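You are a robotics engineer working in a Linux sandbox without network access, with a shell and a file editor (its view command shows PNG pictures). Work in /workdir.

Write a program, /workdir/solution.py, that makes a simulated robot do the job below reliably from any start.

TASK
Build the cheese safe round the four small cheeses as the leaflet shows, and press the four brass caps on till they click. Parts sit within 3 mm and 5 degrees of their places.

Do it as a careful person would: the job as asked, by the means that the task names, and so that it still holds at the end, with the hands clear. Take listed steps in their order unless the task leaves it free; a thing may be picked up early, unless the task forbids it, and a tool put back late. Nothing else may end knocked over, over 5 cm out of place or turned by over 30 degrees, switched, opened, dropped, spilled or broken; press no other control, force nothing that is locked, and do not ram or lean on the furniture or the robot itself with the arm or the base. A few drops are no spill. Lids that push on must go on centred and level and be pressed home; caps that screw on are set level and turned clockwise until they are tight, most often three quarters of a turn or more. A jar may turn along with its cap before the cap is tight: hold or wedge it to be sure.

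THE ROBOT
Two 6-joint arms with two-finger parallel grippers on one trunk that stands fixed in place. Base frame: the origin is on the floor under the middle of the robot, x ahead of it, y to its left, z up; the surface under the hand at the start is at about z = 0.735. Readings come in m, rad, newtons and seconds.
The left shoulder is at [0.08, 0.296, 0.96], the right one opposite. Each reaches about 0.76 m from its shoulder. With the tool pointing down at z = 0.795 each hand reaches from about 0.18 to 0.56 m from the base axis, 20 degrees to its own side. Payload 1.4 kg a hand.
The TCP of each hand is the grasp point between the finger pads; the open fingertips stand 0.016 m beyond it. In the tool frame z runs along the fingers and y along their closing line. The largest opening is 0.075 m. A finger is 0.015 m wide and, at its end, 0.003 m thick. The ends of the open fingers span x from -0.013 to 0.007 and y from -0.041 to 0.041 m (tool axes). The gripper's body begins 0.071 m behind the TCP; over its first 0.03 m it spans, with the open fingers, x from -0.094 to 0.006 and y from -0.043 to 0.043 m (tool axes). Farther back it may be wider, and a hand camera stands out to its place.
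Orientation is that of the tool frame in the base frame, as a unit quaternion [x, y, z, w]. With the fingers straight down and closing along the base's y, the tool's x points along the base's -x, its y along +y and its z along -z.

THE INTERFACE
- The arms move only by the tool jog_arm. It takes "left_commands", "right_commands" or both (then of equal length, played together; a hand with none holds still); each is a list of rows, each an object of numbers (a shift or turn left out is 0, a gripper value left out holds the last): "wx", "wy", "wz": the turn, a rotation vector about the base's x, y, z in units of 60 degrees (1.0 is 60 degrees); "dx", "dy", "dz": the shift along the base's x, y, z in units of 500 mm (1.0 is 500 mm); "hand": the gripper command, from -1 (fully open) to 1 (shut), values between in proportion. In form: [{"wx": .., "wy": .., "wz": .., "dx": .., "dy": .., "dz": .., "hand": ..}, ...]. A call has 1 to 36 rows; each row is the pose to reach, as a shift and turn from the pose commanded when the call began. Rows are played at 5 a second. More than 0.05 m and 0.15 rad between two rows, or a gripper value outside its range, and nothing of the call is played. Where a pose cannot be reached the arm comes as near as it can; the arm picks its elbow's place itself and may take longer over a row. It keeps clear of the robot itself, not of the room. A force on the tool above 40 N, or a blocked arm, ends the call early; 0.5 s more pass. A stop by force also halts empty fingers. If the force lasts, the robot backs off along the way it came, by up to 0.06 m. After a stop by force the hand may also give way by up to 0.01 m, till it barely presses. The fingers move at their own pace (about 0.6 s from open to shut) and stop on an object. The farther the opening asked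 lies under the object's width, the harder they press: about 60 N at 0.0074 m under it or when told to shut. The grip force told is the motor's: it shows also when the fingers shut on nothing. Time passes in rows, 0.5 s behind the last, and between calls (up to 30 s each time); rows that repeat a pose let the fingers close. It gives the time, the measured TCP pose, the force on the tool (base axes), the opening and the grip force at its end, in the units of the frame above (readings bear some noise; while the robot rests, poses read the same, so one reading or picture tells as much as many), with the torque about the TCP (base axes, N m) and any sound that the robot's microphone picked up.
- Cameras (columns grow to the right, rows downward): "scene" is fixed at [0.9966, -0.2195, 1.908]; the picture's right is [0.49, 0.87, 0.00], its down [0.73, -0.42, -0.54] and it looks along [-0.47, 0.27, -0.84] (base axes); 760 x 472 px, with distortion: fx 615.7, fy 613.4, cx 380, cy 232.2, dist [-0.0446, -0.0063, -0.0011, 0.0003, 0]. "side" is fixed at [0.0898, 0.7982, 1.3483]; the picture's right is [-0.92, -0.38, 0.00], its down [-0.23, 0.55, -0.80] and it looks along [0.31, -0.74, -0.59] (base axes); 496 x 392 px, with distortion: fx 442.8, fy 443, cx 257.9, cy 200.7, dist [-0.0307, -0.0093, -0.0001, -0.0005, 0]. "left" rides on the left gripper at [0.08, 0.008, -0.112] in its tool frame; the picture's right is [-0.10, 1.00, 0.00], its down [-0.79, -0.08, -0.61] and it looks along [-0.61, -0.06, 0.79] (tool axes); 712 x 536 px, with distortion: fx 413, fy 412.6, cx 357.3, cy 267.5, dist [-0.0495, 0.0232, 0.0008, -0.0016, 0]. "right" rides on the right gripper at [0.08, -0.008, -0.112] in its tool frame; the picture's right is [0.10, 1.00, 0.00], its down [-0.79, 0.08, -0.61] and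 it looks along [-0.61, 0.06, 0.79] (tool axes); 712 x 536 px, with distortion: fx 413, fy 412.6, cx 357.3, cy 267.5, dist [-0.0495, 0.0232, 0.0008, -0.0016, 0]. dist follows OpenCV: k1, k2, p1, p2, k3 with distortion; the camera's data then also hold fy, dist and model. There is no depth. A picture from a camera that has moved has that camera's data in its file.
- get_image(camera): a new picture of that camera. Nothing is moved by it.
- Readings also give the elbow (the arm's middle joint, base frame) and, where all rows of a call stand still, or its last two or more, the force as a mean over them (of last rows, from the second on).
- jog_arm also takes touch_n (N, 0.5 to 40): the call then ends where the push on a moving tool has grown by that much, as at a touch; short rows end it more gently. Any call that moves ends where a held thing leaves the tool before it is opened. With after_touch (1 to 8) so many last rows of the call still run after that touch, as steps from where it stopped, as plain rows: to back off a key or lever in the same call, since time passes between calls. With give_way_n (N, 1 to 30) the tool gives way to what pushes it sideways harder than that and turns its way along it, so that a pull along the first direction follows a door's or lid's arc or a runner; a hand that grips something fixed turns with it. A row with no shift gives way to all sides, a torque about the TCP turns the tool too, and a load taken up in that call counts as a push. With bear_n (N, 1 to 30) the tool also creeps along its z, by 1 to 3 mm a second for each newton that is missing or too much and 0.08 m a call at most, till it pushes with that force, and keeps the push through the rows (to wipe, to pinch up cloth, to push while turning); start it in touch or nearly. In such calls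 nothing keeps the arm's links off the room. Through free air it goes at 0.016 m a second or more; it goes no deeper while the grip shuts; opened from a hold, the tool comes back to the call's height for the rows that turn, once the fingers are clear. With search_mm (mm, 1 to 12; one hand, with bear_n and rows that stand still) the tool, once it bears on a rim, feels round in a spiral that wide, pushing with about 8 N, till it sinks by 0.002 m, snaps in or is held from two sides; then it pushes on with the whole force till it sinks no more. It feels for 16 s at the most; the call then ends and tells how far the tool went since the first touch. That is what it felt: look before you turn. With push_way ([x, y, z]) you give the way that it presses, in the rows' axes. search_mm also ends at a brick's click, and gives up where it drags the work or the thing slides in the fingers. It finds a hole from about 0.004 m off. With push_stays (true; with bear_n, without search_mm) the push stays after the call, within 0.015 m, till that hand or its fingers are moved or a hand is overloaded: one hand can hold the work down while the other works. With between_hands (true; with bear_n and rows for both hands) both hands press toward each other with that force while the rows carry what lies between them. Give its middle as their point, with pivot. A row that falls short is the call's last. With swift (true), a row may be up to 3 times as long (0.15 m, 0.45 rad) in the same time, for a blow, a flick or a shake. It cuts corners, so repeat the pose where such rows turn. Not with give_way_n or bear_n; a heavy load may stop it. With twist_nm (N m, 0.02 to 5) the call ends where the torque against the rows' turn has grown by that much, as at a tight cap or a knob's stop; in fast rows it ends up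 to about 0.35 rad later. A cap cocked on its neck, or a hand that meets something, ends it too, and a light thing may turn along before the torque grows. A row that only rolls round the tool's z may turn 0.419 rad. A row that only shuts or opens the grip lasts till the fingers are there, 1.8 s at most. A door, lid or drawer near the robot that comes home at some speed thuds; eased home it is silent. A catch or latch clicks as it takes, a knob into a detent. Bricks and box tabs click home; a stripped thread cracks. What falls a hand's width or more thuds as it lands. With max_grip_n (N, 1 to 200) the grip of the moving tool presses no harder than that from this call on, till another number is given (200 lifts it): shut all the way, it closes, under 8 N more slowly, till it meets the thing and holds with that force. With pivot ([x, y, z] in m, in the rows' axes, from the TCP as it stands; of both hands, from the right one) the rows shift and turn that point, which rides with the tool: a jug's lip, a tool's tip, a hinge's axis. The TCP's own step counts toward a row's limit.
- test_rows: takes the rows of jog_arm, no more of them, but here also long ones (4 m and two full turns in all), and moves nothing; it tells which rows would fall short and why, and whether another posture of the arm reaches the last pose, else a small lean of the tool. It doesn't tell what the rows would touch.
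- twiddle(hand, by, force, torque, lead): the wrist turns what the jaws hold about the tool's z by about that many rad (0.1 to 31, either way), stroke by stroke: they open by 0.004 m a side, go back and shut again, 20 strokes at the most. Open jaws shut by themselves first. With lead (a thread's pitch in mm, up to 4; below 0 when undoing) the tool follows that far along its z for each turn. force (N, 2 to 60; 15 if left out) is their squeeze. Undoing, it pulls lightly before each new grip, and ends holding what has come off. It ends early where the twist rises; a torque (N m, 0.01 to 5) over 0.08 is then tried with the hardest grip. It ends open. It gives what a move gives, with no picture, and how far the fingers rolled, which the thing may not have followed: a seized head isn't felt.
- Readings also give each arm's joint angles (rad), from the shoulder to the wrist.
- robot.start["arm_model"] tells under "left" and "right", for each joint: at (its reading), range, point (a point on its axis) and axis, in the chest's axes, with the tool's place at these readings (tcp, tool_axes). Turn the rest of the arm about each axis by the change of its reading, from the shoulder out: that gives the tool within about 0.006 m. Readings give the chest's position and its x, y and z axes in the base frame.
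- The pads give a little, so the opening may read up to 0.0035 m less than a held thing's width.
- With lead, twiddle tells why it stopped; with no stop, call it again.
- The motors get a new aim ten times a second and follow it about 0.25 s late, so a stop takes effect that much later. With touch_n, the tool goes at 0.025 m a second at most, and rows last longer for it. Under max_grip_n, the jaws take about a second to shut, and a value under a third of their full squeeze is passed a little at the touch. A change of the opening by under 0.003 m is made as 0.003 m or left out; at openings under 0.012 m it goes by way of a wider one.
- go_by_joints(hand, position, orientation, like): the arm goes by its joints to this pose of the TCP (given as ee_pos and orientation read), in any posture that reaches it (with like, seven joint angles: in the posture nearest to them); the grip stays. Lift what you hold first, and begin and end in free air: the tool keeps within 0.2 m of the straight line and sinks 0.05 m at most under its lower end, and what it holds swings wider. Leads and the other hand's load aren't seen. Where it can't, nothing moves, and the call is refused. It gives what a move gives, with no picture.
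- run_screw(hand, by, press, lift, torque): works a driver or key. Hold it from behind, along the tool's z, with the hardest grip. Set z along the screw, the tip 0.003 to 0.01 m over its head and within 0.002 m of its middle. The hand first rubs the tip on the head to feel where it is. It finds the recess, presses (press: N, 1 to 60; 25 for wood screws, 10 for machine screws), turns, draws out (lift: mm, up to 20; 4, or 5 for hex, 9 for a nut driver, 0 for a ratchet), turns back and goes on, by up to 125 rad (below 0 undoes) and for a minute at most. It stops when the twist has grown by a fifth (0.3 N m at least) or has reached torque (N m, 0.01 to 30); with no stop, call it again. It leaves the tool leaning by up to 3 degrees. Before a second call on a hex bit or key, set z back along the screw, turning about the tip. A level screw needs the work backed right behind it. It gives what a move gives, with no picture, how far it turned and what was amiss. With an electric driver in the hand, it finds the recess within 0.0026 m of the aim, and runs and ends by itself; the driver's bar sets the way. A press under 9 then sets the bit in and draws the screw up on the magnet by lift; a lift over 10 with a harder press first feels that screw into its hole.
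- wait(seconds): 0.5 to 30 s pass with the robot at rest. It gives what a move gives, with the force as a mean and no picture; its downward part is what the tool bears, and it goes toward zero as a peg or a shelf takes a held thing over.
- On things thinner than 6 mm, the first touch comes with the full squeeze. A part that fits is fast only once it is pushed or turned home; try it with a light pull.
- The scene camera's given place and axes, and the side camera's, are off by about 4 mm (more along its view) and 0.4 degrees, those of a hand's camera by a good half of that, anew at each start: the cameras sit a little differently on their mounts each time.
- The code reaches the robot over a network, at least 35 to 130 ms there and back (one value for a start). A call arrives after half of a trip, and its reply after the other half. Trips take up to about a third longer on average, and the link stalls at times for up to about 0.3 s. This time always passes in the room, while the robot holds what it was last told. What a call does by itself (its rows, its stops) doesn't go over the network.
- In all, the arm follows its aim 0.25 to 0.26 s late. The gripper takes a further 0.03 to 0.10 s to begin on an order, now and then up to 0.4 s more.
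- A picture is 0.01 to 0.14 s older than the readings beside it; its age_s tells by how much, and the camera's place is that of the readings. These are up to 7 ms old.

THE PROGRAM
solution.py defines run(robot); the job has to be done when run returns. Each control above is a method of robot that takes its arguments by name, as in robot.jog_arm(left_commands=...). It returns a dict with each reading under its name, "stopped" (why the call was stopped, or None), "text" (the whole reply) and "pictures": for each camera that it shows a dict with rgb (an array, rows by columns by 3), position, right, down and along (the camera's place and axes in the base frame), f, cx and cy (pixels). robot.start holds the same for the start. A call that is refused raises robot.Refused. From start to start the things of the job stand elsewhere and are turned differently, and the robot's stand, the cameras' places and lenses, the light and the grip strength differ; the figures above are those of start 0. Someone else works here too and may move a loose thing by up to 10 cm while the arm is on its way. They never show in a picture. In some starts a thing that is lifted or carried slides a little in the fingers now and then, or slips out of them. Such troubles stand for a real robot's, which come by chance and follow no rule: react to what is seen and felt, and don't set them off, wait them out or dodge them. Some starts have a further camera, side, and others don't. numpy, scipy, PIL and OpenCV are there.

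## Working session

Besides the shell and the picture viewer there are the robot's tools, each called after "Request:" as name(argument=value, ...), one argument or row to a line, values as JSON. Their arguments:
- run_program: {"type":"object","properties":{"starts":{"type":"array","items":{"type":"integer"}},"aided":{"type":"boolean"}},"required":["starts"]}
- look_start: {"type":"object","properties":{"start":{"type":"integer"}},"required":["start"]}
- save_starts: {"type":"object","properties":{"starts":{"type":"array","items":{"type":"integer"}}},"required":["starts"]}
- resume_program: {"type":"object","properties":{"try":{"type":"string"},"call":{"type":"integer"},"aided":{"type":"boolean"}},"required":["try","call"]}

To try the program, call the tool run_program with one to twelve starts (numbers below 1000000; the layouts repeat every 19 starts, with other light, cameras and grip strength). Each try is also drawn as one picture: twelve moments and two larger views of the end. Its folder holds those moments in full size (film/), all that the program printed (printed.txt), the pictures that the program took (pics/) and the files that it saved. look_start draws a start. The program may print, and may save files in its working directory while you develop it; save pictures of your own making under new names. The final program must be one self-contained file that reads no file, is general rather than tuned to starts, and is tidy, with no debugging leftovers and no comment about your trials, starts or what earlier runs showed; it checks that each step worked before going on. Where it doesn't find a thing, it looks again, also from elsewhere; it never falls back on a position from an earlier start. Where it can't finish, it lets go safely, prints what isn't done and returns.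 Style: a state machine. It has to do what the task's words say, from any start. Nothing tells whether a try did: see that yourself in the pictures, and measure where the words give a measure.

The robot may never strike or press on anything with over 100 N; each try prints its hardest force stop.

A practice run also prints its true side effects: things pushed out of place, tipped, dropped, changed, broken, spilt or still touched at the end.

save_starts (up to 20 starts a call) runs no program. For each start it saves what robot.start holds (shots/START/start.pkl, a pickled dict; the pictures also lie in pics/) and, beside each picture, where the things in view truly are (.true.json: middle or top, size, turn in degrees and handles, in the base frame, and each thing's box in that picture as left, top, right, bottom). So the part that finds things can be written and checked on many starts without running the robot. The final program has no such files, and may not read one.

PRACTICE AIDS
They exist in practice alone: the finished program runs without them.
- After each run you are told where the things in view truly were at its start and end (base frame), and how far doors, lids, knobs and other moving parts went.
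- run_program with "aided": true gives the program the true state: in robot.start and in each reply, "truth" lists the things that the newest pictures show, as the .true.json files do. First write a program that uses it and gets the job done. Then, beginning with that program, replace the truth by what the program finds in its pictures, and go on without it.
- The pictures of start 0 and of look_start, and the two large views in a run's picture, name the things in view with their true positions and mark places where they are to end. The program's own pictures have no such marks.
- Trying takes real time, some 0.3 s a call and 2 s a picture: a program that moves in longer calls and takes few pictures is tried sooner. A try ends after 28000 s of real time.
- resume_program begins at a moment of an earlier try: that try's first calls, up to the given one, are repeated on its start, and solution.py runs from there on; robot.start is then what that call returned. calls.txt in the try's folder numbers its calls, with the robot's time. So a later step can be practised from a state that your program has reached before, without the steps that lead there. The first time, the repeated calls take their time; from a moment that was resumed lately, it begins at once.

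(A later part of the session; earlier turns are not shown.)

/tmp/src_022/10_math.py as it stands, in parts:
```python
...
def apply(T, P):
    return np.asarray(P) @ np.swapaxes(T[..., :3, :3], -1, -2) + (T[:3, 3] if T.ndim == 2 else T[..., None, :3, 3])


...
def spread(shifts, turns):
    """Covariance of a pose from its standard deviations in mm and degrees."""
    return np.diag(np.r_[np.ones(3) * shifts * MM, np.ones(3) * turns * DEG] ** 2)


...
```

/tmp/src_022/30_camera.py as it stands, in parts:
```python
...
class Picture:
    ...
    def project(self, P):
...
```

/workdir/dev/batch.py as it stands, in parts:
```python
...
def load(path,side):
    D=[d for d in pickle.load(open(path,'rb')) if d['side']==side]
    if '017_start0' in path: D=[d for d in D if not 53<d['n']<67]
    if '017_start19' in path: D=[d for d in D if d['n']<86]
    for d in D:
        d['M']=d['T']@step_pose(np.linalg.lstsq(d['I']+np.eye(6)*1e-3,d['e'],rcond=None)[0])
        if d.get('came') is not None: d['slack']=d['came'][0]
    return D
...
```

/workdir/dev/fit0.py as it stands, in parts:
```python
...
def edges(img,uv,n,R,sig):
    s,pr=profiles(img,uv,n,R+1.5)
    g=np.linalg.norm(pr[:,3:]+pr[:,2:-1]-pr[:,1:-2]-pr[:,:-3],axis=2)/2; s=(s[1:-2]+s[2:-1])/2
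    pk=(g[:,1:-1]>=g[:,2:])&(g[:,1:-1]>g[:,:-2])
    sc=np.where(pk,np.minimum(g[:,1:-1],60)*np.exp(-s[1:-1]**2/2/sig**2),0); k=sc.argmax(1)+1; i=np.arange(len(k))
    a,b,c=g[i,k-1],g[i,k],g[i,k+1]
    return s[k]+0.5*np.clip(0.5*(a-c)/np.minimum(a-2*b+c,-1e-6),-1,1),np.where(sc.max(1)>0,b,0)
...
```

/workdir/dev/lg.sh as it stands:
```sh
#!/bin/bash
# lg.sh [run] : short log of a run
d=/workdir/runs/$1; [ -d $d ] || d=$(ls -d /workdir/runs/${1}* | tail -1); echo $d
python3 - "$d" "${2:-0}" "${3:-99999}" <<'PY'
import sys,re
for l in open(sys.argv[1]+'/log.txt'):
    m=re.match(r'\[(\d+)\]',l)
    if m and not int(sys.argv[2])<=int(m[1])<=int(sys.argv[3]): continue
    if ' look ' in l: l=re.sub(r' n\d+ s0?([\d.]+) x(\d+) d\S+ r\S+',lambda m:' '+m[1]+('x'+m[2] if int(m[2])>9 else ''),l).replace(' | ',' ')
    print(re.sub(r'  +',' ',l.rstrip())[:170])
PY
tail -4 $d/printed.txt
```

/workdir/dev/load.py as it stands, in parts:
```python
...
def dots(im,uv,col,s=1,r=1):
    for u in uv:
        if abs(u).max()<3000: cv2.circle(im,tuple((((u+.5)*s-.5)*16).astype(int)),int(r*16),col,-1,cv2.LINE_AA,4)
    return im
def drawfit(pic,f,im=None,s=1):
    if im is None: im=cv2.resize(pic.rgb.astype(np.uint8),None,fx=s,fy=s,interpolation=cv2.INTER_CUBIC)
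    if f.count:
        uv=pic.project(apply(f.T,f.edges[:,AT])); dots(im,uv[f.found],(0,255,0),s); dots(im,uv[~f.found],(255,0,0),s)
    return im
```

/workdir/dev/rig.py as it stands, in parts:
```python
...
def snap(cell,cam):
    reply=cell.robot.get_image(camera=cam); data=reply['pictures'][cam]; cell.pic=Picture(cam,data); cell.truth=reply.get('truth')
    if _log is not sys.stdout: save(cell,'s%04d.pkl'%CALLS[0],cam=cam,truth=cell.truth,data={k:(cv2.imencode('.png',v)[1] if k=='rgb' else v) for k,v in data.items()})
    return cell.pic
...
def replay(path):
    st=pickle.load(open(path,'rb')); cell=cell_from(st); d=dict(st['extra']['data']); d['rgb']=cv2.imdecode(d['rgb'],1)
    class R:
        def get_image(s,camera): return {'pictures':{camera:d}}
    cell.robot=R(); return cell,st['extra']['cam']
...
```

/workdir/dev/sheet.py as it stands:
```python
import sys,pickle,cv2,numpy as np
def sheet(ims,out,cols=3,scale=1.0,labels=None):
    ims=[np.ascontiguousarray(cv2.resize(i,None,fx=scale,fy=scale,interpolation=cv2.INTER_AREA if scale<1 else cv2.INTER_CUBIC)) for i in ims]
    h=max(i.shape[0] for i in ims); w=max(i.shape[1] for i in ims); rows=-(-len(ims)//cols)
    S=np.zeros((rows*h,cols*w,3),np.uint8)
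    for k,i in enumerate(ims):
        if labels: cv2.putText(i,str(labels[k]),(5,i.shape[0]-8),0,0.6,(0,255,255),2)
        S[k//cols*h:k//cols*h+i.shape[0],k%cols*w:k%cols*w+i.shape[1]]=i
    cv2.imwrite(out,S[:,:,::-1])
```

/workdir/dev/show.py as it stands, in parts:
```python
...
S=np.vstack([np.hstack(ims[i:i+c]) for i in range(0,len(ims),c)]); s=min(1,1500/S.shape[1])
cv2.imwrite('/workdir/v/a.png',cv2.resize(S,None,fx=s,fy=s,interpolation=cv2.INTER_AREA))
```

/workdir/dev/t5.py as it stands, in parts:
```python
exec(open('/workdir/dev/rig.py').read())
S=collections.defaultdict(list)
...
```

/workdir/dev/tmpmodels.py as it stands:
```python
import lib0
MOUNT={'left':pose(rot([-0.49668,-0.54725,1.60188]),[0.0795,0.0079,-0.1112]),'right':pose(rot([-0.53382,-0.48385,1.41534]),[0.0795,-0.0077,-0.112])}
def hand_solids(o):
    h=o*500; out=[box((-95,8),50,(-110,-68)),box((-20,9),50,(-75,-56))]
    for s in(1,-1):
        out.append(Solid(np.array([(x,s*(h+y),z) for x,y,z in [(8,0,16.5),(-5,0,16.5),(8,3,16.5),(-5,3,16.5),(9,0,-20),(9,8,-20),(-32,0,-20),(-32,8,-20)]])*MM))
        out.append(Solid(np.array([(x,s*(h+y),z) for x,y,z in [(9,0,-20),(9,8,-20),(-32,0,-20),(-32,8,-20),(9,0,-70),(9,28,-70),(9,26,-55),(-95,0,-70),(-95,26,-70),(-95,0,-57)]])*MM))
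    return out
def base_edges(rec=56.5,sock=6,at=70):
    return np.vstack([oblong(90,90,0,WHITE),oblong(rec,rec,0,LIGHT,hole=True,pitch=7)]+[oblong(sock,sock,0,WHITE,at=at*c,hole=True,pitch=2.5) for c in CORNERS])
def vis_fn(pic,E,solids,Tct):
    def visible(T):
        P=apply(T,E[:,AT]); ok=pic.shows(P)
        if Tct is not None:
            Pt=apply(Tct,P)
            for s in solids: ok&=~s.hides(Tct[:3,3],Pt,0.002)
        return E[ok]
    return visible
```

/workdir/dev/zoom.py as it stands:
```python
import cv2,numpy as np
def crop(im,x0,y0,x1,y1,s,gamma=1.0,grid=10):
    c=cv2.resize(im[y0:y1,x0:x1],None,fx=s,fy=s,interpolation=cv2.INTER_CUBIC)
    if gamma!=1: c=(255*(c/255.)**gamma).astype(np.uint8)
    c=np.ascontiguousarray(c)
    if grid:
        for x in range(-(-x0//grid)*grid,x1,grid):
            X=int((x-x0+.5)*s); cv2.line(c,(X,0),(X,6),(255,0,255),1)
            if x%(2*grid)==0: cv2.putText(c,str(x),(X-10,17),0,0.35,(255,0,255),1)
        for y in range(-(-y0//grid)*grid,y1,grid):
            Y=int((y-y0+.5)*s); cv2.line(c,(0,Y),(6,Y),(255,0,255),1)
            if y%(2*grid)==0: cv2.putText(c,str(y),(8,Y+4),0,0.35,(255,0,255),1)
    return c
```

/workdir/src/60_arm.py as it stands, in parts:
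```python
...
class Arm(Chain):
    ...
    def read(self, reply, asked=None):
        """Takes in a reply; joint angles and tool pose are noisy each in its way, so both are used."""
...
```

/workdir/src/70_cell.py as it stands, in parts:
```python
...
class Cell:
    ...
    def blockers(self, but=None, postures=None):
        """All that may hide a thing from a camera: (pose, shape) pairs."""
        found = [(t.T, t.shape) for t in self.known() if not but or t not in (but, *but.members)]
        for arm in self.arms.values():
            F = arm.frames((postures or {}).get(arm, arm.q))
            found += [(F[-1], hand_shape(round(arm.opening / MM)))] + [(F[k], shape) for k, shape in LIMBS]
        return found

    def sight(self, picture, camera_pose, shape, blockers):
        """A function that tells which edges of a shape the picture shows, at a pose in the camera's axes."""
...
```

```bash
cd /workdir; ls runs; cat dev/load.py dev/truth.py; python3 - <<'E'
import json,glob
d=json.load(open(glob.glob('/workdir/shots/0/pics/*scene.true.json')[0] if glob.glob('/workdir/shots/0/pics/*scene.true.json') else glob.glob('/workdir/shots/0/*scene*.true.json')[0]))
for t in (d if isinstance(d,list) else d.get('things',d)): print(t)
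E
dev/lg.sh 023_start0 470 620 | tail -120
```

```text
002_start7
003_start0
004_start0
005_start0
005_start1
005_start10
006_start0
007_start0
009_start0
010_start0
010_start1
011_start0
012_start0
013_start0
014_start0
015_start0
016_start0
017_start0
017_start19
018_start0
019_start0
020_start0
021_start0
021_start1
021_start2
021_start3
022_start0
022_start1
022_start10
023_start0
023_start1
023_start10
023_start2
024_start0
025_start0
import glob,sys,pickle,os,json,time
sys.path.insert(0,'/workdir/dev')
for _f in sorted(glob.glob('/workdir/src/*.py')):
    exec(compile(open(_f).read(),_f,'exec'))
from sheet import sheet
from zoom import crop
np.set_printoptions(precision=3,suppress=True,linewidth=200)
def dots(im,uv,col,s=1,r=1):
    for u in uv:
        if abs(u).max()<3000: cv2.circle(im,tuple((((u+.5)*s-.5)*16).astype(int)),int(r*16),col,-1,cv2.LINE_AA,4)
    return im
def drawfit(pic,f,im=None,s=1):
    if im is None: im=cv2.resize(pic.rgb.astype(np.uint8),None,fx=s,fy=s,interpolation=cv2.INTER_CUBIC)
    if f.count:
        uv=pic.project(apply(f.T,f.edges[:,AT])); dots(im,uv[f.found],(0,255,0),s); dots(im,uv[~f.found],(255,0,0),s)
    return im
def things_of(s):
    out=[]
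    for f in sorted(glob.glob(f'/workdir/shots/{s}/pics/*.true.json')):
        for t in json.load(open(f))['things']:
            if not any(t['name']==u['name'] and t['centre']==u['centre'] for u in out): out.append(t)
    return out
def true_pose(t):
    k=[k for k in ('base','roof','panel','rack','post','cheese','cap') if k in t['name']]
    if not k: return None,None
    k=k[0]; h=t['size'][2]/2
    R=rz(np.radians(t['yaw']))@ry(np.radians(t['tilt']) if (t['tilt']>60 or k=='cap') else 0)
    return k,pose(R,t['centre'])@shift(0,0,-h)
def layout(s):
    D={k:[] for k in SHAPES}
    for t in things_of(s):
        k,T=true_pose(t)
        if k: D[k].append(T)
    return D
{'name': 'marble base', 'centre': [0.436, 0.126, 0.749], 'size': [0.18, 0.18, 0.028], 'yaw': -87.0, 'tilt': 0, 'foot_top_z': [0.735, 0.763], 'box': [335, 215, 451, 321]}
{'name': 'grooved post', 'centre': [0.52, 0.434, 0.815], 'size': [0.022, 0.022, 0.148], 'yaw': -74.0, 'tilt': 0, 'foot_top_z': [0.741, 0.889], 'box': [529, 196, 549, 238]}
{'name': 'grooved post', 'centre': [0.534, 0.384, 0.815], 'size': [0.022, 0.022, 0.148], 'yaw': -74.0, 'tilt': 0, 'foot_top_z': [0.741, 0.889], 'box': [514, 211, 534, 252]}
{'name': 'grooved post', 'centre': [0.549, 0.334, 0.815], 'size': [0.022, 0.022, 0.148], 'yaw': -74.0, 'tilt': 0, 'foot_top_z': [0.741, 0.889], 'box': [499, 227, 519, 267]}
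{'name': 'grooved post', 'centre': [0.563, 0.285, 0.815], 'size': [0.022, 0.022, 0.148], 'yaw': -74.0, 'tilt': 0, 'foot_top_z': [0.741, 0.889], 'box': [481, 243, 503, 283]}
{'name': 'slatted rack', 'centre': [0.519, -0.046, 0.759], 'size': [0.111, 0.111, 0.049], 'yaw': 92.0, 'tilt': 0, 'foot_top_z': [0.735, 0.784], 'box': [303, 302, 377, 372]}
{'name': 'small round cheese', 'centre': [0.248, 0.254, 0.753], 'size': [0.041, 0.04, 0.026], 'yaw': -24.0, 'tilt': 19, 'foot_top_z': [0.732, 0.774], 'box': [390, 173, 408, 190]}
{'name': 'small round cheese', 'centre': [0.248, 0.171, 0.752], 'size': [0.041, 0.04, 0.026], 'yaw': 14.0, 'tilt': 17, 'foot_top_z': [0.733, 0.772], 'box': [359, 187, 377, 205]}
{'name': 'small round cheese', 'centre': [0.29, 0.104, 0.756], 'size': [0.041, 0.04, 0.026], 'yaw': 52.0, 'tilt': 0, 'foot_top_z': [0.743, 0.769], 'box': [342, 210, 361, 231]}
{'name': 'small round cheese', 'centre': [0.279, 0.021, 0.756], 'size': [0.041, 0.04, 0.026], 'yaw': 78.0, 'tilt': 0, 'foot_top_z': [0.743, 0.769], 'box': [306, 222, 325, 242]}
{'name': 'mesh panel', 'centre': [0.283, 0.387, 0.794], 'size': [0.127, 0.012, 0.109], 'yaw': -90.0, 'tilt': 0, 'foot_top_z': [0.74, 0.849], 'box': [431, 132, 482, 182]}
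{'name': 'mesh panel', 'centre': [0.333, 0.387, 0.794], 'size': [0.127, 0.012, 0.109], 'yaw': -90.0, 'tilt': 0, 'foot_top_z': [0.74, 0.849], 'box': [443, 146, 495, 197]}
{'name': 'mesh panel', 'centre': [0.383, 0.387, 0.794], 'size': [0.127, 0.012, 0.109], 'yaw': -90.0, 'tilt': 0, 'foot_top_z': [0.74, 0.849], 'box': [455, 161, 508, 212]}
{'name': 'mesh panel', 'centre': [0.433, 0.387, 0.794], 'size': [0.127, 0.012, 0.109], 'yaw': -90.0, 'tilt': 0, 'foot_top_z': [0.74, 0.849], 'box': [467, 176, 522, 228]}
{'name': 'green roof', 'centre': [0.335, -0.116, 0.759], 'size': [0.172, 0.172, 0.049], 'yaw': -97.0, 'tilt': 0, 'foot_top_z': [0.735, 0.784], 'box': [221, 236, 323, 332]}
{'name': 'brass acorn cap', 'centre': [0.529, -0.157, 0.744], 'size': [0.018, 0.018, 0.024], 'yaw': 120.0, 'tilt': 90, 'foot_top_z': [0.735, 0.753], 'box': [285, 360, 297, 372]}
[511] offset [-0.76 0.24 -0.18 0.02 0.02 -0.24] ERR 0.6 0.1 -0.7 yaw -0.2 tilt 0.0/0.0
[511] == release
[513] == inspect
[514] look right 0.1s base0 .88 panel1 1.00
[514] offset [-0.97 0.04 0.18 0.56 -0.03 -0.31] ERR 0.3 -0.7 0.7 yaw -0.3 tilt 0.6/0.0
[515] look left 0.2s base0 .80 panel1 .72 panel1 .70 panel1 .67 panel1 .74
[515] offset [-0.94 0.22 -0.04 0.45 0.06 -0.12] ERR 0.4 -0.4 0.5 yaw -0.1 tilt 0.5/0.0
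[515] == choose
[515] move roof left 0.1 [ 0.34 -0.12 0.74] [0.44 0.13 0.87] Place tilt 10 10 [ 0. 0. 41.] 0.0
[515] == reach
[519] look left 0.1s roof0 .93
[519] reach True True 0.0 0.0
[519] == grasp
[521] look left 0.0s roof0 .87
[525] grasp miss [ 0.62 -3.16 2.3 ] opening 25.2 59.9
[527] look left 0.1s roof0 .74
[527] in hand [ 2.61 0.09 1.39 0.28 -0.08 -0.05]
[527] == carry
[529] look left 0.1s roof0 .79
[529] offset [-2.07 0.38 42.5 1.08 1. 0.02] ERR 2.3 -0.3 3.0 yaw 0.0 tilt 1.5/2.0
[532] look right 0.4s base0 .84 roof0 .58 roof0 .58 roof0 .64 roof0 .65
[532] offset [-3.68 0.82 27.19 1.16 1.24 0.01] ERR 0.8 -0.9 1.7 yaw 0.0 tilt 1.7/2.0
[533] look left 0.1s roof0 .83
[533] offset [-3.67 0.82 27.19 1.16 1.24 0.01] ERR 0.8 -0.9 1.7 yaw 0.0 tilt 1.7/2.0
[533] == lower
[538] look right 0.3s base0 .81 roof0 .58 roof0 .58 roof0 .64 roof0 .65
[538] offset [-0.26 0.33 23.25 -0.04 -0.06 0.12] ERR 0.7 -0.7 1.8 yaw 0.1 tilt 0.1/0.0
[539] look left 0.1s roof0 .83
[539] offset [-0.26 0.33 23.25 -0.03 -0.06 0.12] ERR 0.7 -0.7 1.8 yaw 0.1 tilt 0.1/0.0
[539] miss [-0.29 0.35 -0. ] 0.3
[540] nod [-0.52 0.74 -3.23] [-2.06 1.06 -3.35]
[540] == press_home
[541] press [-0.68 -0.2 0.54 0.01 -0.01 -0.1 ] [ 2.69 -0.87 7.97]
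[543] look right 0.3s base0 .65 roof0 .78 base0 .66 base0 .81
[543] offset [-0.82 0.7 1.6 -0.32 0.46 0.01] ERR 0.3 -0.2 2.1 yaw 0.0 tilt 0.6/0.0
[544] look left 0.1s roof0 .84
[544] offset [-0.52 0.9 1.33 -0.24 0.37 0.01] ERR 0.6 -0.1 1.8 yaw 0.0 tilt 0.4/0.0
[544] == release
[546] == inspect
[547] look right 0.2s roof0 .79 base0 .77
[547] offset [-0.72 0.71 1.45 -0.29 0.45 0.03] ERR 0.4 -0.2 1.9 yaw 0.0 tilt 0.5/0.0
[548] look left 0.1s roof0 .90
[548] offset [-0.61 0.77 1.36 -0.28 0.39 -0.01] ERR 0.5 -0.2 1.9 yaw -0.0 tilt 0.5/0.0
[548] == choose
[548] move cap left 3.3 [ 0.54 -0.17 0.74] [0.5 0.2 0.88] Place tilt 52 40 [-10.74 1.2 15.89] 0.005
[548] == reach
[552] look left 0.0s
[552] again cap [ 0.53 -0.16 0.74]
[552] found cap [ 0.53 -0.16 0.74] 1.31
[552] reach True True 1.0 1.4
[552] == grasp
[554] look left 0.0s cap2 .88
[558] grasp miss [ 1.14 -1.45 2.3 ] opening 15.4 59.6
[560] look left 0.1s cap2 .44 cap2 .63 cap2 .81
[560] in hand [ 2.66 0.13 1.38 -0.28 0.08 -0.6 ]
[560] == carry
[563] look left 0.1s roof0 .82 base0 .86 cap2 .77
[563] offset [ 2.7 -1.54 36.22 -1.14 -1.03 -1.03] ERR 0.7 1.6 -2.8 yaw -0.0 tilt 1.5/1.0
[567] look right 0.2s roof0 .79 base0 .81 cap2 .92
[567] offset [ 0.48 -0.69 26.47 -0.37 -0.7 0.09] ERR 0.5 1.7 -0.5 yaw -0.0 tilt 0.8/2.0
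[568] look left 0.2s roof0 .81 base0 .94 cap2 .67 cap2 .67 cap2 .91
[568] offset [-0.25 -0.29 25.81 0.58 0.98 0.08] ERR 0.1 1.9 -1.2 yaw -0.0 tilt 1.1/2.0
[568] == lower
[570] look right 0.2s roof0 .79 base0 .82 cap2 .96
[570] offset [ 0.1 0.16 18.45 0.84 -0.05 0.12] ERR -0.1 1.3 -1.6 yaw -0.0 tilt 0.8/2.0
[571] look left 0.1s roof0 .71 base0 1.00 cap2 .91
[571] offset [ 0.27 0.21 18.57 0.96 0.13 -0.29] ERR 0.1 1.4 -1.4 yaw -0.0 tilt 1.0/2.0
[571] miss [ 0.15 -0.58 0.01] 5.6
[572] nod [-0.28 -1.02 -4.57] [-3.18 -0.97 -0.06]
[572] == press_home
[573] press [ 0.42 -0.17 4.6 -0.14 0.06 0.12] [-0.63 -0.46 0.16]
[575] look right 0.2s roof0 .76 base0 .80 cap2 .91
[575] offset [ 0.35 0. 4.72 -0.14 -0.14 0.09] ERR 0.2 1.4 -1.3 yaw -0.0 tilt 0.2/1.0
[576] look left 0.1s cap2 .83
[576] offset [ 0.32 0.03 4.71 0.03 0.06 -0.07] ERR 0.2 1.4 -1.3 yaw -0.0 tilt 0.1/1.0
[576] == release
[578] == inspect
[579] look right 0.2s roof0 .76 base0 .73 cap2 .92
[579] offset [ 0.09 0.18 2.93 0.57 0.12 -0.15] ERR 0.9 1.1 -0.1 yaw -0.0 tilt 0.6/0.0
[580] look left 0.2s roof0 .83 base0 .96 cap2 .97
[580] offset [-0.17 0.29 2.68 0.8 -0.25 -0.2 ] ERR 0.6 1.2 -0.3 yaw -0.0 tilt 0.8/0.0
[580] == choose
[580] == clinch
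[580] clinch left 0.6532330910954608 10.000000000000012
[585] look left 0.1s roof0 .77 cap2 .71 cap2 .71 cap2 .95
[587] look left 0.1s roof0 .66 cap2 .88
[589] grasp miss [ 0.1 -0.61 -2.24] opening 16.8 59.8
[590] clinch 8 [-0.44 0.14 -2.07] [ 1.17 -0.45 8.46] False
[591] clinch 14 [-0.6 0.26 -3.26] [ 0.53 -0.56 12.43] False
[592] clinch 20 [-0.54 0.83 -5.26] [ 0.46 -0.43 18.49] False
[593] clinch 26 [-1.61 0.26 -7.33] [ 0.2 0.41 23.37] False
[594] clinch 31 [-2.3 0.15 -9.33] [ 0.28 0.6 26.68] False
[598] look left 0.1s roof0 .73 cap2 .96
[598] offset [ 0.27 0.03 0.72 0.72 -1.22 -1.44] ERR 0.8 0.9 -1.3 yaw -0.0 tilt 1.4/0.0
[598] TROUBLE the cap did not click
[598] == recover
[598] == choose
[598] == clinch
[598] clinch left 1.068859214574085 10.000000000000012
[601] look left 0.1s roof0 1.00 cap2 .96
[603] look left 0.1s cap2 .92
[605] grasp miss [ 0. 0.97 -1.45] opening 16.2 60.8
[606] clinch 8 [ 0.48 -0.69 -2.01] [-2.46 0.51 5.98] False
[607] clinch 14 [ 0.55 0.17 -3.37] [-0.7 -0.46 12.29] False
[608] clinch 20 [ 0.45 0.43 -4.46] [ 0.77 -0.87 18.3 ] False
[609] clinch 26 [-0.32 0.19 -6.51] [-0.41 -0.41 22.96] False
[610] clinch 31 [-1.51 0.94 -9.74] [-1.18 -0.04 26.13] False
[614] look left 0.1s cap2 .97
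[614] offset [-0.08 0.08 2.86 0.82 -0.74 -2.79] ERR 1.5 0.7 0.9 yaw -0.0 tilt 1.1/0.0
[614] TROUBLE the cap did not click
[614] == recover
[614] == choose
[614] == clinch
[614] clinch left 0.8722569997253949 10.000000000000012
[617] look left 0.1s roof0 .93 cap2 1.00
[619] look left 0.1s cap2 .63 cap2 .63 cap2 .85
TROUBLE 614 the cap did not click
TROUBLE 630 the cap did not click
TROUBLE 646 the cap did not click
646 1627 90
```

```bash
cd /workdir; dev/lg.sh 025 | tail -40; dev/lg.sh 023_start2 620 680 | tail -70
```

```text
[576] offset [ 0.97 -0.09 5.05 0.14 -0.22 0.12] ERR 0.8 1.2 -0.9 yaw -0.0 tilt 0.3/1.0
[576] == release
[578] == inspect
[579] look right 0.2s roof0 .77 base0 .76 cap2 .87
[579] offset [-0.1 0.31 2.45 1.23 -0.3 0.24] ERR 0.6 1.1 -0.6 yaw -0.0 tilt 1.3/0.0
[580] look left 0.1s roof0 .84 base0 .96 cap2 1.00
[580] offset [-0.04 0.35 2.47 0.96 -0.12 0.42] ERR 0.7 1.2 -0.5 yaw -0.0 tilt 1.0/0.0
[580] == choose
[580] == clinch
[580] [{'name': 'brass acorn cap', 'centre': [0.501, 0.2, 0.898], 'size': [0.018, 0.018, 0.024], 'yaw': 119.0, 'tilt': 0, 'foot_top_z': [0.886, 0.91]}]
[585] look left 0.1s roof0 .79 cap2 .71 cap2 .71 cap2 .87
[587] look left 0.1s roof0 .75 cap2 .78
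[589] grasp miss [-0.01 -0.17 -2.31] opening 16.8 60.2
[590] push 8 [-0.46 0.38 -1.78] [-0.05 0.15 -0.06] [ 1.86 -0.14 8.02] [([0.501, 0.199, 0.898], 1)]
[591] waited [1.06 0.06 7.84] [([0.501, 0.199, 0.898], 1)]
[592] relaxed [-0.18 0.19 0.03] [([0.501, 0.199, 0.899], 1)]
[593] opened [([0.501, 0.199, 0.898], 0)]
[595] shut 0.0168 [([0.501, 0.199, 0.899], 0)]
[596] push 14 [-0.46 0.2 -3.27] [-0.19 0.45 -0.03] [ 1.03 -0.16 13.86] [([0.501, 0.199, 0.898], 0)]
[597] waited [ 1.18 -0.14 13.4 ] [([0.501, 0.199, 0.898], 0)]
[598] relaxed [1.42 0.08 0.52] [([0.501, 0.199, 0.899], 1)]
[599] opened [([0.501, 0.199, 0.898], 0)]
[601] shut 0.0165 [([0.501, 0.198, 0.899], 0)]
[602] HEARD snap
[602] push 20 [-0.89 -0.59 -5.16] [-0.05 0.44 0.07] [-0.86 0.81 17.91] [([0.501, 0.199, 0.897], 0)]
[603] waited [-0.38 0.62 17.81] [([0.501, 0.199, 0.897], 0)]
[604] relaxed [1.32 0.04 1.13] [([0.501, 0.199, 0.897], 0)]
[605] opened [([0.501, 0.2, 0.897], 0)]
[607] shut 0.0165 [([0.501, 0.198, 0.897], 1)]
[608] push 26 [-2.45 0.43 -6.92] [-0. 0.85 0. ] [ 1.83 0.12 23.93] [([0.501, 0.199, 0.897], 0)]
[609] waited [ 0.58 0.48 23.63] [([0.501, 0.199, 0.897], 0)]
[610] relaxed [-0.34 0.48 0.03] [([0.501, 0.199, 0.897], 0)]
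[611] opened [([0.501, 0.2, 0.897], 0)]
[613] shut 0.0165 [([0.501, 0.198, 0.897], 1)]
[614] push 31 [-2.53 0.83 -9.75] [-0.12 1.27 -0.08] [-0.19 0.13 26.51] [([0.501, 0.199, 0.897], 0)]
[615] waited [-1.01 0.5 26.59] [([0.501, 0.199, 0.897], 0)]
[616] relaxed [ 0.1 0.38 -0.19] [([0.501, 0.199, 0.897], 0)]
[617] opened [([0.501, 0.2, 0.897], 0)]
[619] shut 0.0165 [([0.501, 0.199, 0.897], 1)]
[620] look right 0.0s
/workdir/runs/023_start2
[621] look right 0.3s !roof0 .45 base0 .79 !roof0 .23x18 !roof0 .61x14 !roof0 .61
[621] look right 0.1s !roof0 .27x22 base0 .77
[621] reach True False 0.0 0.0
[621] == survey
[623] look right 0.3s base0 .79 !roof0 .40x24 !roof0 .40x24 !roof0 .62 !roof0 .64
[623] again roof [ 0.4 -0.25 0.76]
[623] == survey
[625] look right 0.1s base0 .72
[625] found roof [ 0.4 -0.25 0.76] 1.19
[625] == survey
[625] == choose
[625] move roof right 1.0 [ 0.4 -0.25 0.74] [0.49 0.11 0.87] Place tilt 40 40 [ 0. 0. 41.] 0.0
[625] == reach
[627] look right 0.3s roof0 .59 base0 .77 roof0 .56 roof0 .60 roof0 .60
[627] reach True True 0.4 0.2
[627] == grasp
[629] look right 0.3s !roof0 .42 base0 .68 !roof0 .39 !roof0 .44 !roof0 .44
[633] grasp miss [2.77 0.92 0.26] opening 25.1 57.1
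[635] look right 0.3s !roof0 .51 base0 .74 !roof0 .52 !roof0 .52 !roof0 .52
[635] in hand [ 2.32 0.05 -1.69 -0.03 0.32 -0.03]
[635] == carry
[638] look right 0.1s roof0 .76
[638] offset [-6.45 5.22 34.19 1.25 1.03 0.17] ERR 1.6 0.9 1.7 yaw 0.2 tilt 1.6/1.0
[641] look left 0.4s base0 .74x17 !roof0 .37x13 !roof0 .39x13 !roof0 .64 !roof0 .64
[641] offset [-5.25 3.94 24.03 1.83 1.32 0.09] ERR 1.1 0.5 1.5 yaw 0.1 tilt 2.3/0.0
[642] look right 0.2s roof0 .20 roof0 .20 roof0 .75 roof0 .75
[642] offset [-4.65 2.94 23.97 0.43 0.47 0.11] ERR 1.3 0.1 1.5 yaw 0.1 tilt 0.6/0.0
[642] == lower
[647] look left 0.7s roof0 .22x18 base0 .65 roof0 .20x18 roof0 .73 roof0 .75 base0 .66 base0 .74 base0 .75
[647] offset [-1.69 1.53 12.66 -2.28 -0.85 0.1 ] ERR 0.6 -0.8 2.1 yaw 0.1 tilt 2.4/2.0
[648] look right 0.3s roof0 .66 roof0 .66 roof0 .62 roof0 .60
[648] offset [-1.59 1.48 12.66 -2.2 -0.87 0.05] ERR 0.7 -0.9 2.1 yaw 0.1 tilt 2.4/2.0
[648] miss [-0.74 0.5 0.04] -10.3
[649] nod [-1.74 1.79 -6.38] [ 1.07 0.96 -2.3 ]
[649] == press_home
[650] press [-3.41 5.03 -2.43 1.32 0.79 -0.08] [-1.71 -0.77 7.89]
[652] look left 0.5s roof0 .70x18 base0 .34 roof0 .70x18 roof0 .70 roof0 .71 base0 .35 base0 .81
[652] offset [-0.77 -1.37 1.88 -0.17 0.16 -0.01] ERR -2.5 0.9 1.4 yaw -0.0 tilt 0.2/0.0
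[653] look right 0.3s roof0 .43 roof0 .41 roof0 .66 roof0 .62
[653] offset [-2.27 1.43 1.44 -0.13 0.01 -0.34] ERR -4.0 3.7 0.9 yaw -0.3 tilt 0.1/0.0
[653] == release
[654] TROUBLE out of reach
[654] == recover
[654] TROUBLE out of reach
[654] == recover
[654] TROUBLE out of reach
[654] == recover
[654] TROUBLE out of reach
[654] == recover
[654] TROUBLE out of reach
TROUBLE 654 out of reach
TROUBLE 654 out of reach
TROUBLE 654 out of reach
654 1807 156
```

```bash
cd /workdir; cat > /tmp/r1.py <<'E'
exec(open('/workdir/dev/rig.py').read())
ims=[]
for run,n in (('023_start2',623),('023_start2',629),('023_start0',519),('023_start0',547)):
    cell,cam=replay('/workdir/runs/%s/s%04d.pkl'%(run,n)); pic=cell.snap(cam); roof=[t for t in cell.things if t.kind=='roof'][0]
    T=inv(cell.cameras[cam].T)@roof.T
    im=pic.rgb.astype(np.uint8).copy()
    ims.append(im)
S=np.vstack([np.hstack(ims[:2]),np.hstack(ims[2:])]); cv2.imwrite('/workdir/v/a.png',S[:,:,::-1])
E
python3 /tmp/r1.py
```

```text
(no output)
```

View /workdir/v/a.png

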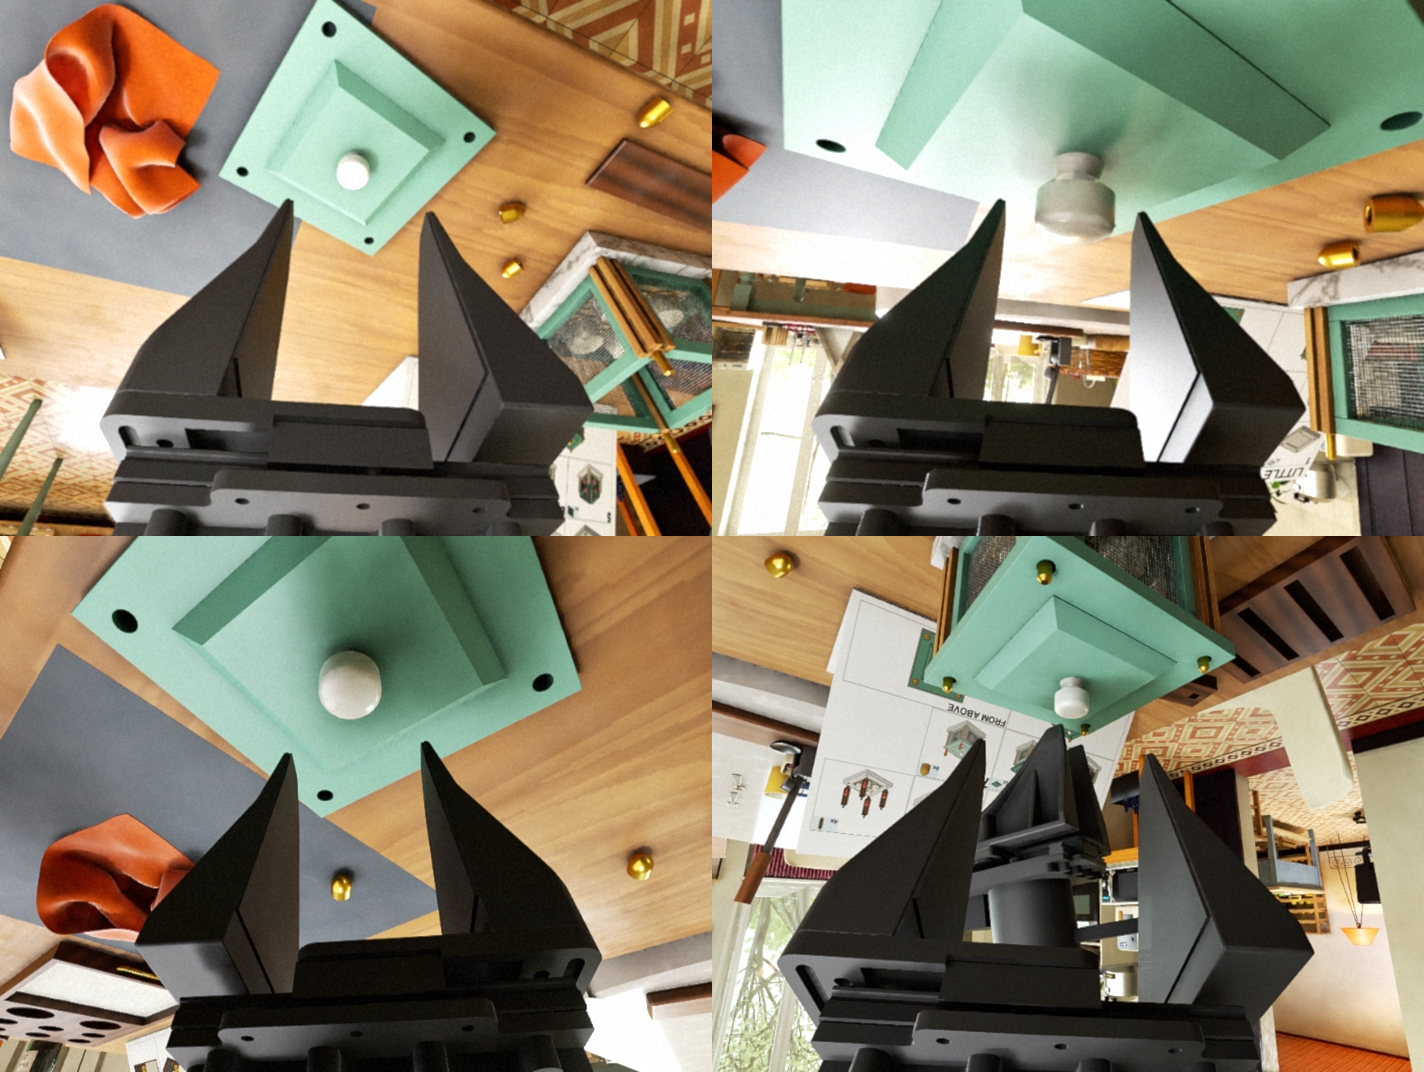

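```bash
cd /workdir; cat dev/partfit.py; cat > /tmp/r2.py <<'E'
exec(open('/workdir/dev/rig.py').read())
def wire(im,pic,T,solid,col,s,o):
    from scipy.spatial import ConvexHull
    K=solid.corners; uv=pic.project(apply(T,K))
    dots(im,uv-o,col,s,1.5)
ims=[]
for run,n,o in (('023_start2',629,(0,0)),('023_start0',519,(0,0))):
    cell,cam=replay('/workdir/runs/%s/s%04d.pkl'%(run,n)); pic=cell.snap(cam); roof=[t for t in cell.things if t.kind=='roof'][0]
    T=inv(cell.cameras[cam].T)@roof.T
    f=Fit(pic,cell.sight(pic,cell.cameras[cam].T,roof.shape,cell.blockers(roof)),T,spread(3,2),cell.rng); T=f.T; print(f.share)
    im=cv2.resize(pic.rgb.astype(np.uint8)[:300],None,fx=2,fy=2,interpolation=cv2.INTER_CUBIC)
    drawfit(pic,f,im,2)
    for so in roof.shape.solids: wire(im,pic,T,so,(0,0,255),2,np.array(o))
    ims.append(im)
S=np.vstack(ims); cv2.imwrite('/workdir/v/a.png',S[:,:,::-1])
E
python3 /tmp/r2.py
```

```text
exec(open('/workdir/dev/load.py').read()); exec(open('/workdir/dev/tmpmodels.py').read()); exec(open('/workdir/dev/geom.py').read())
L=pickle.load(open('runs/004_start0/log.pkl','rb'))
TR=json.load(open('shots/0/pics/000_scene.true.json'))['things']
def truth(name,k=0):
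    t=[t for t in TR if name in t['name']][k]; return pose(rz(np.radians(t['yaw'])),[*t['centre'][:2],t['foot_top_z'][0]])
def turned(E,k):
    R=rz(k*np.pi/2); return np.c_[np.hstack([E[:,s]@R.T for s in (AT,ALONG,INWARD,FACING)]),E[:,CUE]]
def fixed(a,b,inward,facing,cue,n):
    a,b=np.array(a,float),np.array(b,float); t=np.linspace(.1,.9,n)[:,None]; return samples((a+(b-a)*t)*MM,b-a,inward,facing,cue)
def rect(h,z,cue,n=20,hole=False):
    return np.vstack([turned(fixed((h,-h,z),(h,h,z),(1 if hole else -1,0,0),UP,cue,n),k) for k in range(4)])
HS=hand_solids(.075)
def get(views,T0,make,th,solids,cov=spread(15,3),seed=0):
    items=[]; rng=np.random.default_rng(seed)
    for v in views:
        k,i=v[:2]; side=dict(L='left',R='right')[k]; pic=Picture(side,L[k][i]['pic']); Tw=v[2] if len(v)>2 else T0
        def keep(T,E,pic=pic,side=side):
            P=apply(T,E[:,AT]); eye=inv(T)[:3,3]; ok=pic.shows(P)&(((unit(eye-E[:,AT])*E[:,FACING]).sum(1)>.12)|~E[:,FACING].any(1))
            Pt=apply(MOUNT[side],P)
            for s in HS: ok&=~s.hides(MOUNT[side][:3,3],Pt,0.002)
            for s in solids: ok&=~s.hides(eye,E[:,AT],-.0004)
            return ok
        T=inv(pic.given)@Tw
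        def vis(T,pic=pic,keep=keep):
            E=make(th,pic,T)[0]; return E[keep(T,E)]
        A=adjoint(inv(T)); c=A@spread(4,2)@A.T+spread(2,1)
        f=max((Fit(pic,vis,T,c,rng) for _ in range(3)),key=lambda f:f.share*f.count)
        print(k,i,f.count,round(f.share,2),end=' | '); items.append(dict(pic=pic,T=f.T,keep=keep,f=f))
    print(); return items
def show(items,make,th,out='v/a.png',s=2,cols=3,size=560,extra=None):
    ims=[]
    for I in items:
        E=make(th,I['pic'],I['T'])[0]; E=E[I['keep'](I['T'],E)]
        if not len(E): continue
        uv=I['pic'].project(apply(I['T'],E[:,AT]))
        lo=np.maximum(uv.min(0)-12,0).astype(int); hi=(uv.max(0)+12).astype(int); s=size/(hi-lo).max()
        im=cv2.resize((255*(I['pic'].rgb[lo[1]:hi[1],lo[0]:hi[0]]/255)**.7).astype(np.uint8),None,fx=s,fy=s,interpolation=cv2.INTER_CUBIC); dots(im,uv-lo,(255,0,0),s)
        if extra: dots(im,I['pic'].project(apply(I['T'],extra(I)))-lo,(0,0,255),s)
        ims.append(im)
    sheet(ims,out,cols)
def side_lines(r,z0,z1,T,cue,n=5,at=(0,0)):
    eye=inv(T)[:3,3]/MM; d=eye[:2]-at; a=heading(d); b=np.arccos(min(1,r/np.linalg.norm(d)))
    return np.vstack([fixed((*(at+r*u),z0),(*(at+r*u),z1),(*-u,0),(0,0,0),cue,n) for u in (np.array([np.cos(a+s*b),np.sin(a+s*b)]) for s in(1,-1))])
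0.443350226685342
0.914134735837143
```

View /workdir/v/a.png

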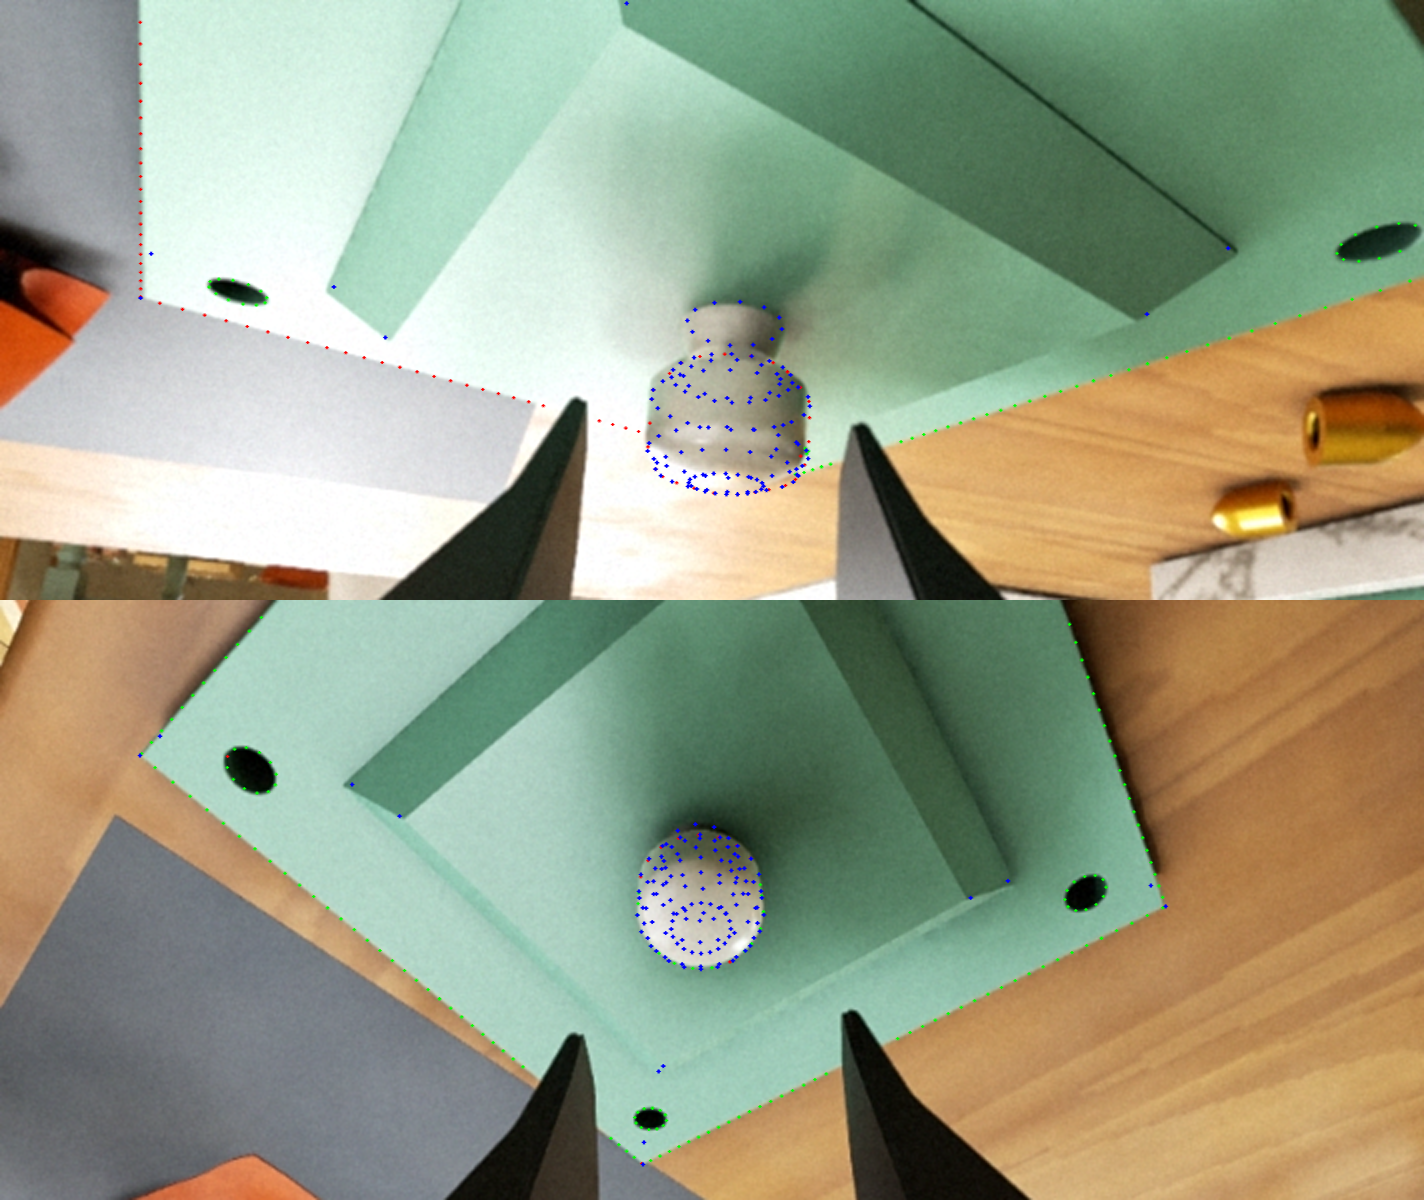

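```bash
cd /workdir; cat > /tmp/r3.py <<'E'
exec(open('/workdir/dev/rig.py').read())
ims=[]
for run,n in (('023_start0',547),('023_start0',567),('023_start2',652),('023_start0',538)):
    cell,cam=replay('/workdir/runs/%s/s%04d.pkl'%(run,n)); pic=cell.snap(cam); roof=[t for t in cell.things if t.kind=='roof'][0]
    T=inv(cell.cameras[cam].T)@roof.T
    f=Fit(pic,cell.sight(pic,cell.cameras[cam].T,roof.shape,cell.blockers(roof)),T,spread(3,2),cell.rng); T=f.T; print(f.share)
    uv=pic.project(apply(T,roof.shape.solids[0].corners)); lo=np.maximum(uv.min(0)-30,0).astype(int); hi=np.minimum(uv.max(0)+50,pic.size).astype(int); s=min(900/(hi-lo)[0],560/(hi-lo)[1])
    im=cv2.resize(pic.rgb.astype(np.uint8)[lo[1]:hi[1],lo[0]:hi[0]],None,fx=s,fy=s,interpolation=cv2.INTER_CUBIC)
    u=pic.project(apply(f.T,f.edges[:,AT]))-lo; dots(im,u[f.found],(255,255,0),s); dots(im,u[~f.found],(255,0,0),s)
    for so in roof.shape.solids[:2]: dots(im,pic.project(apply(T,so.corners))-lo,(0,0,255),s,1.5)
    ims.append(np.pad(im,((0,562-im.shape[0]),(0,902-im.shape[1]),(0,0))))
S=np.vstack([np.hstack(ims[:2]),np.hstack(ims[2:])]); cv2.imwrite('/workdir/v/a.png',S[:,:,::-1])
E
python3 /tmp/r3.py
```

```text
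0.774048919513342
0.832131145103604
0.7060375258399796
0.6352969876098127
```

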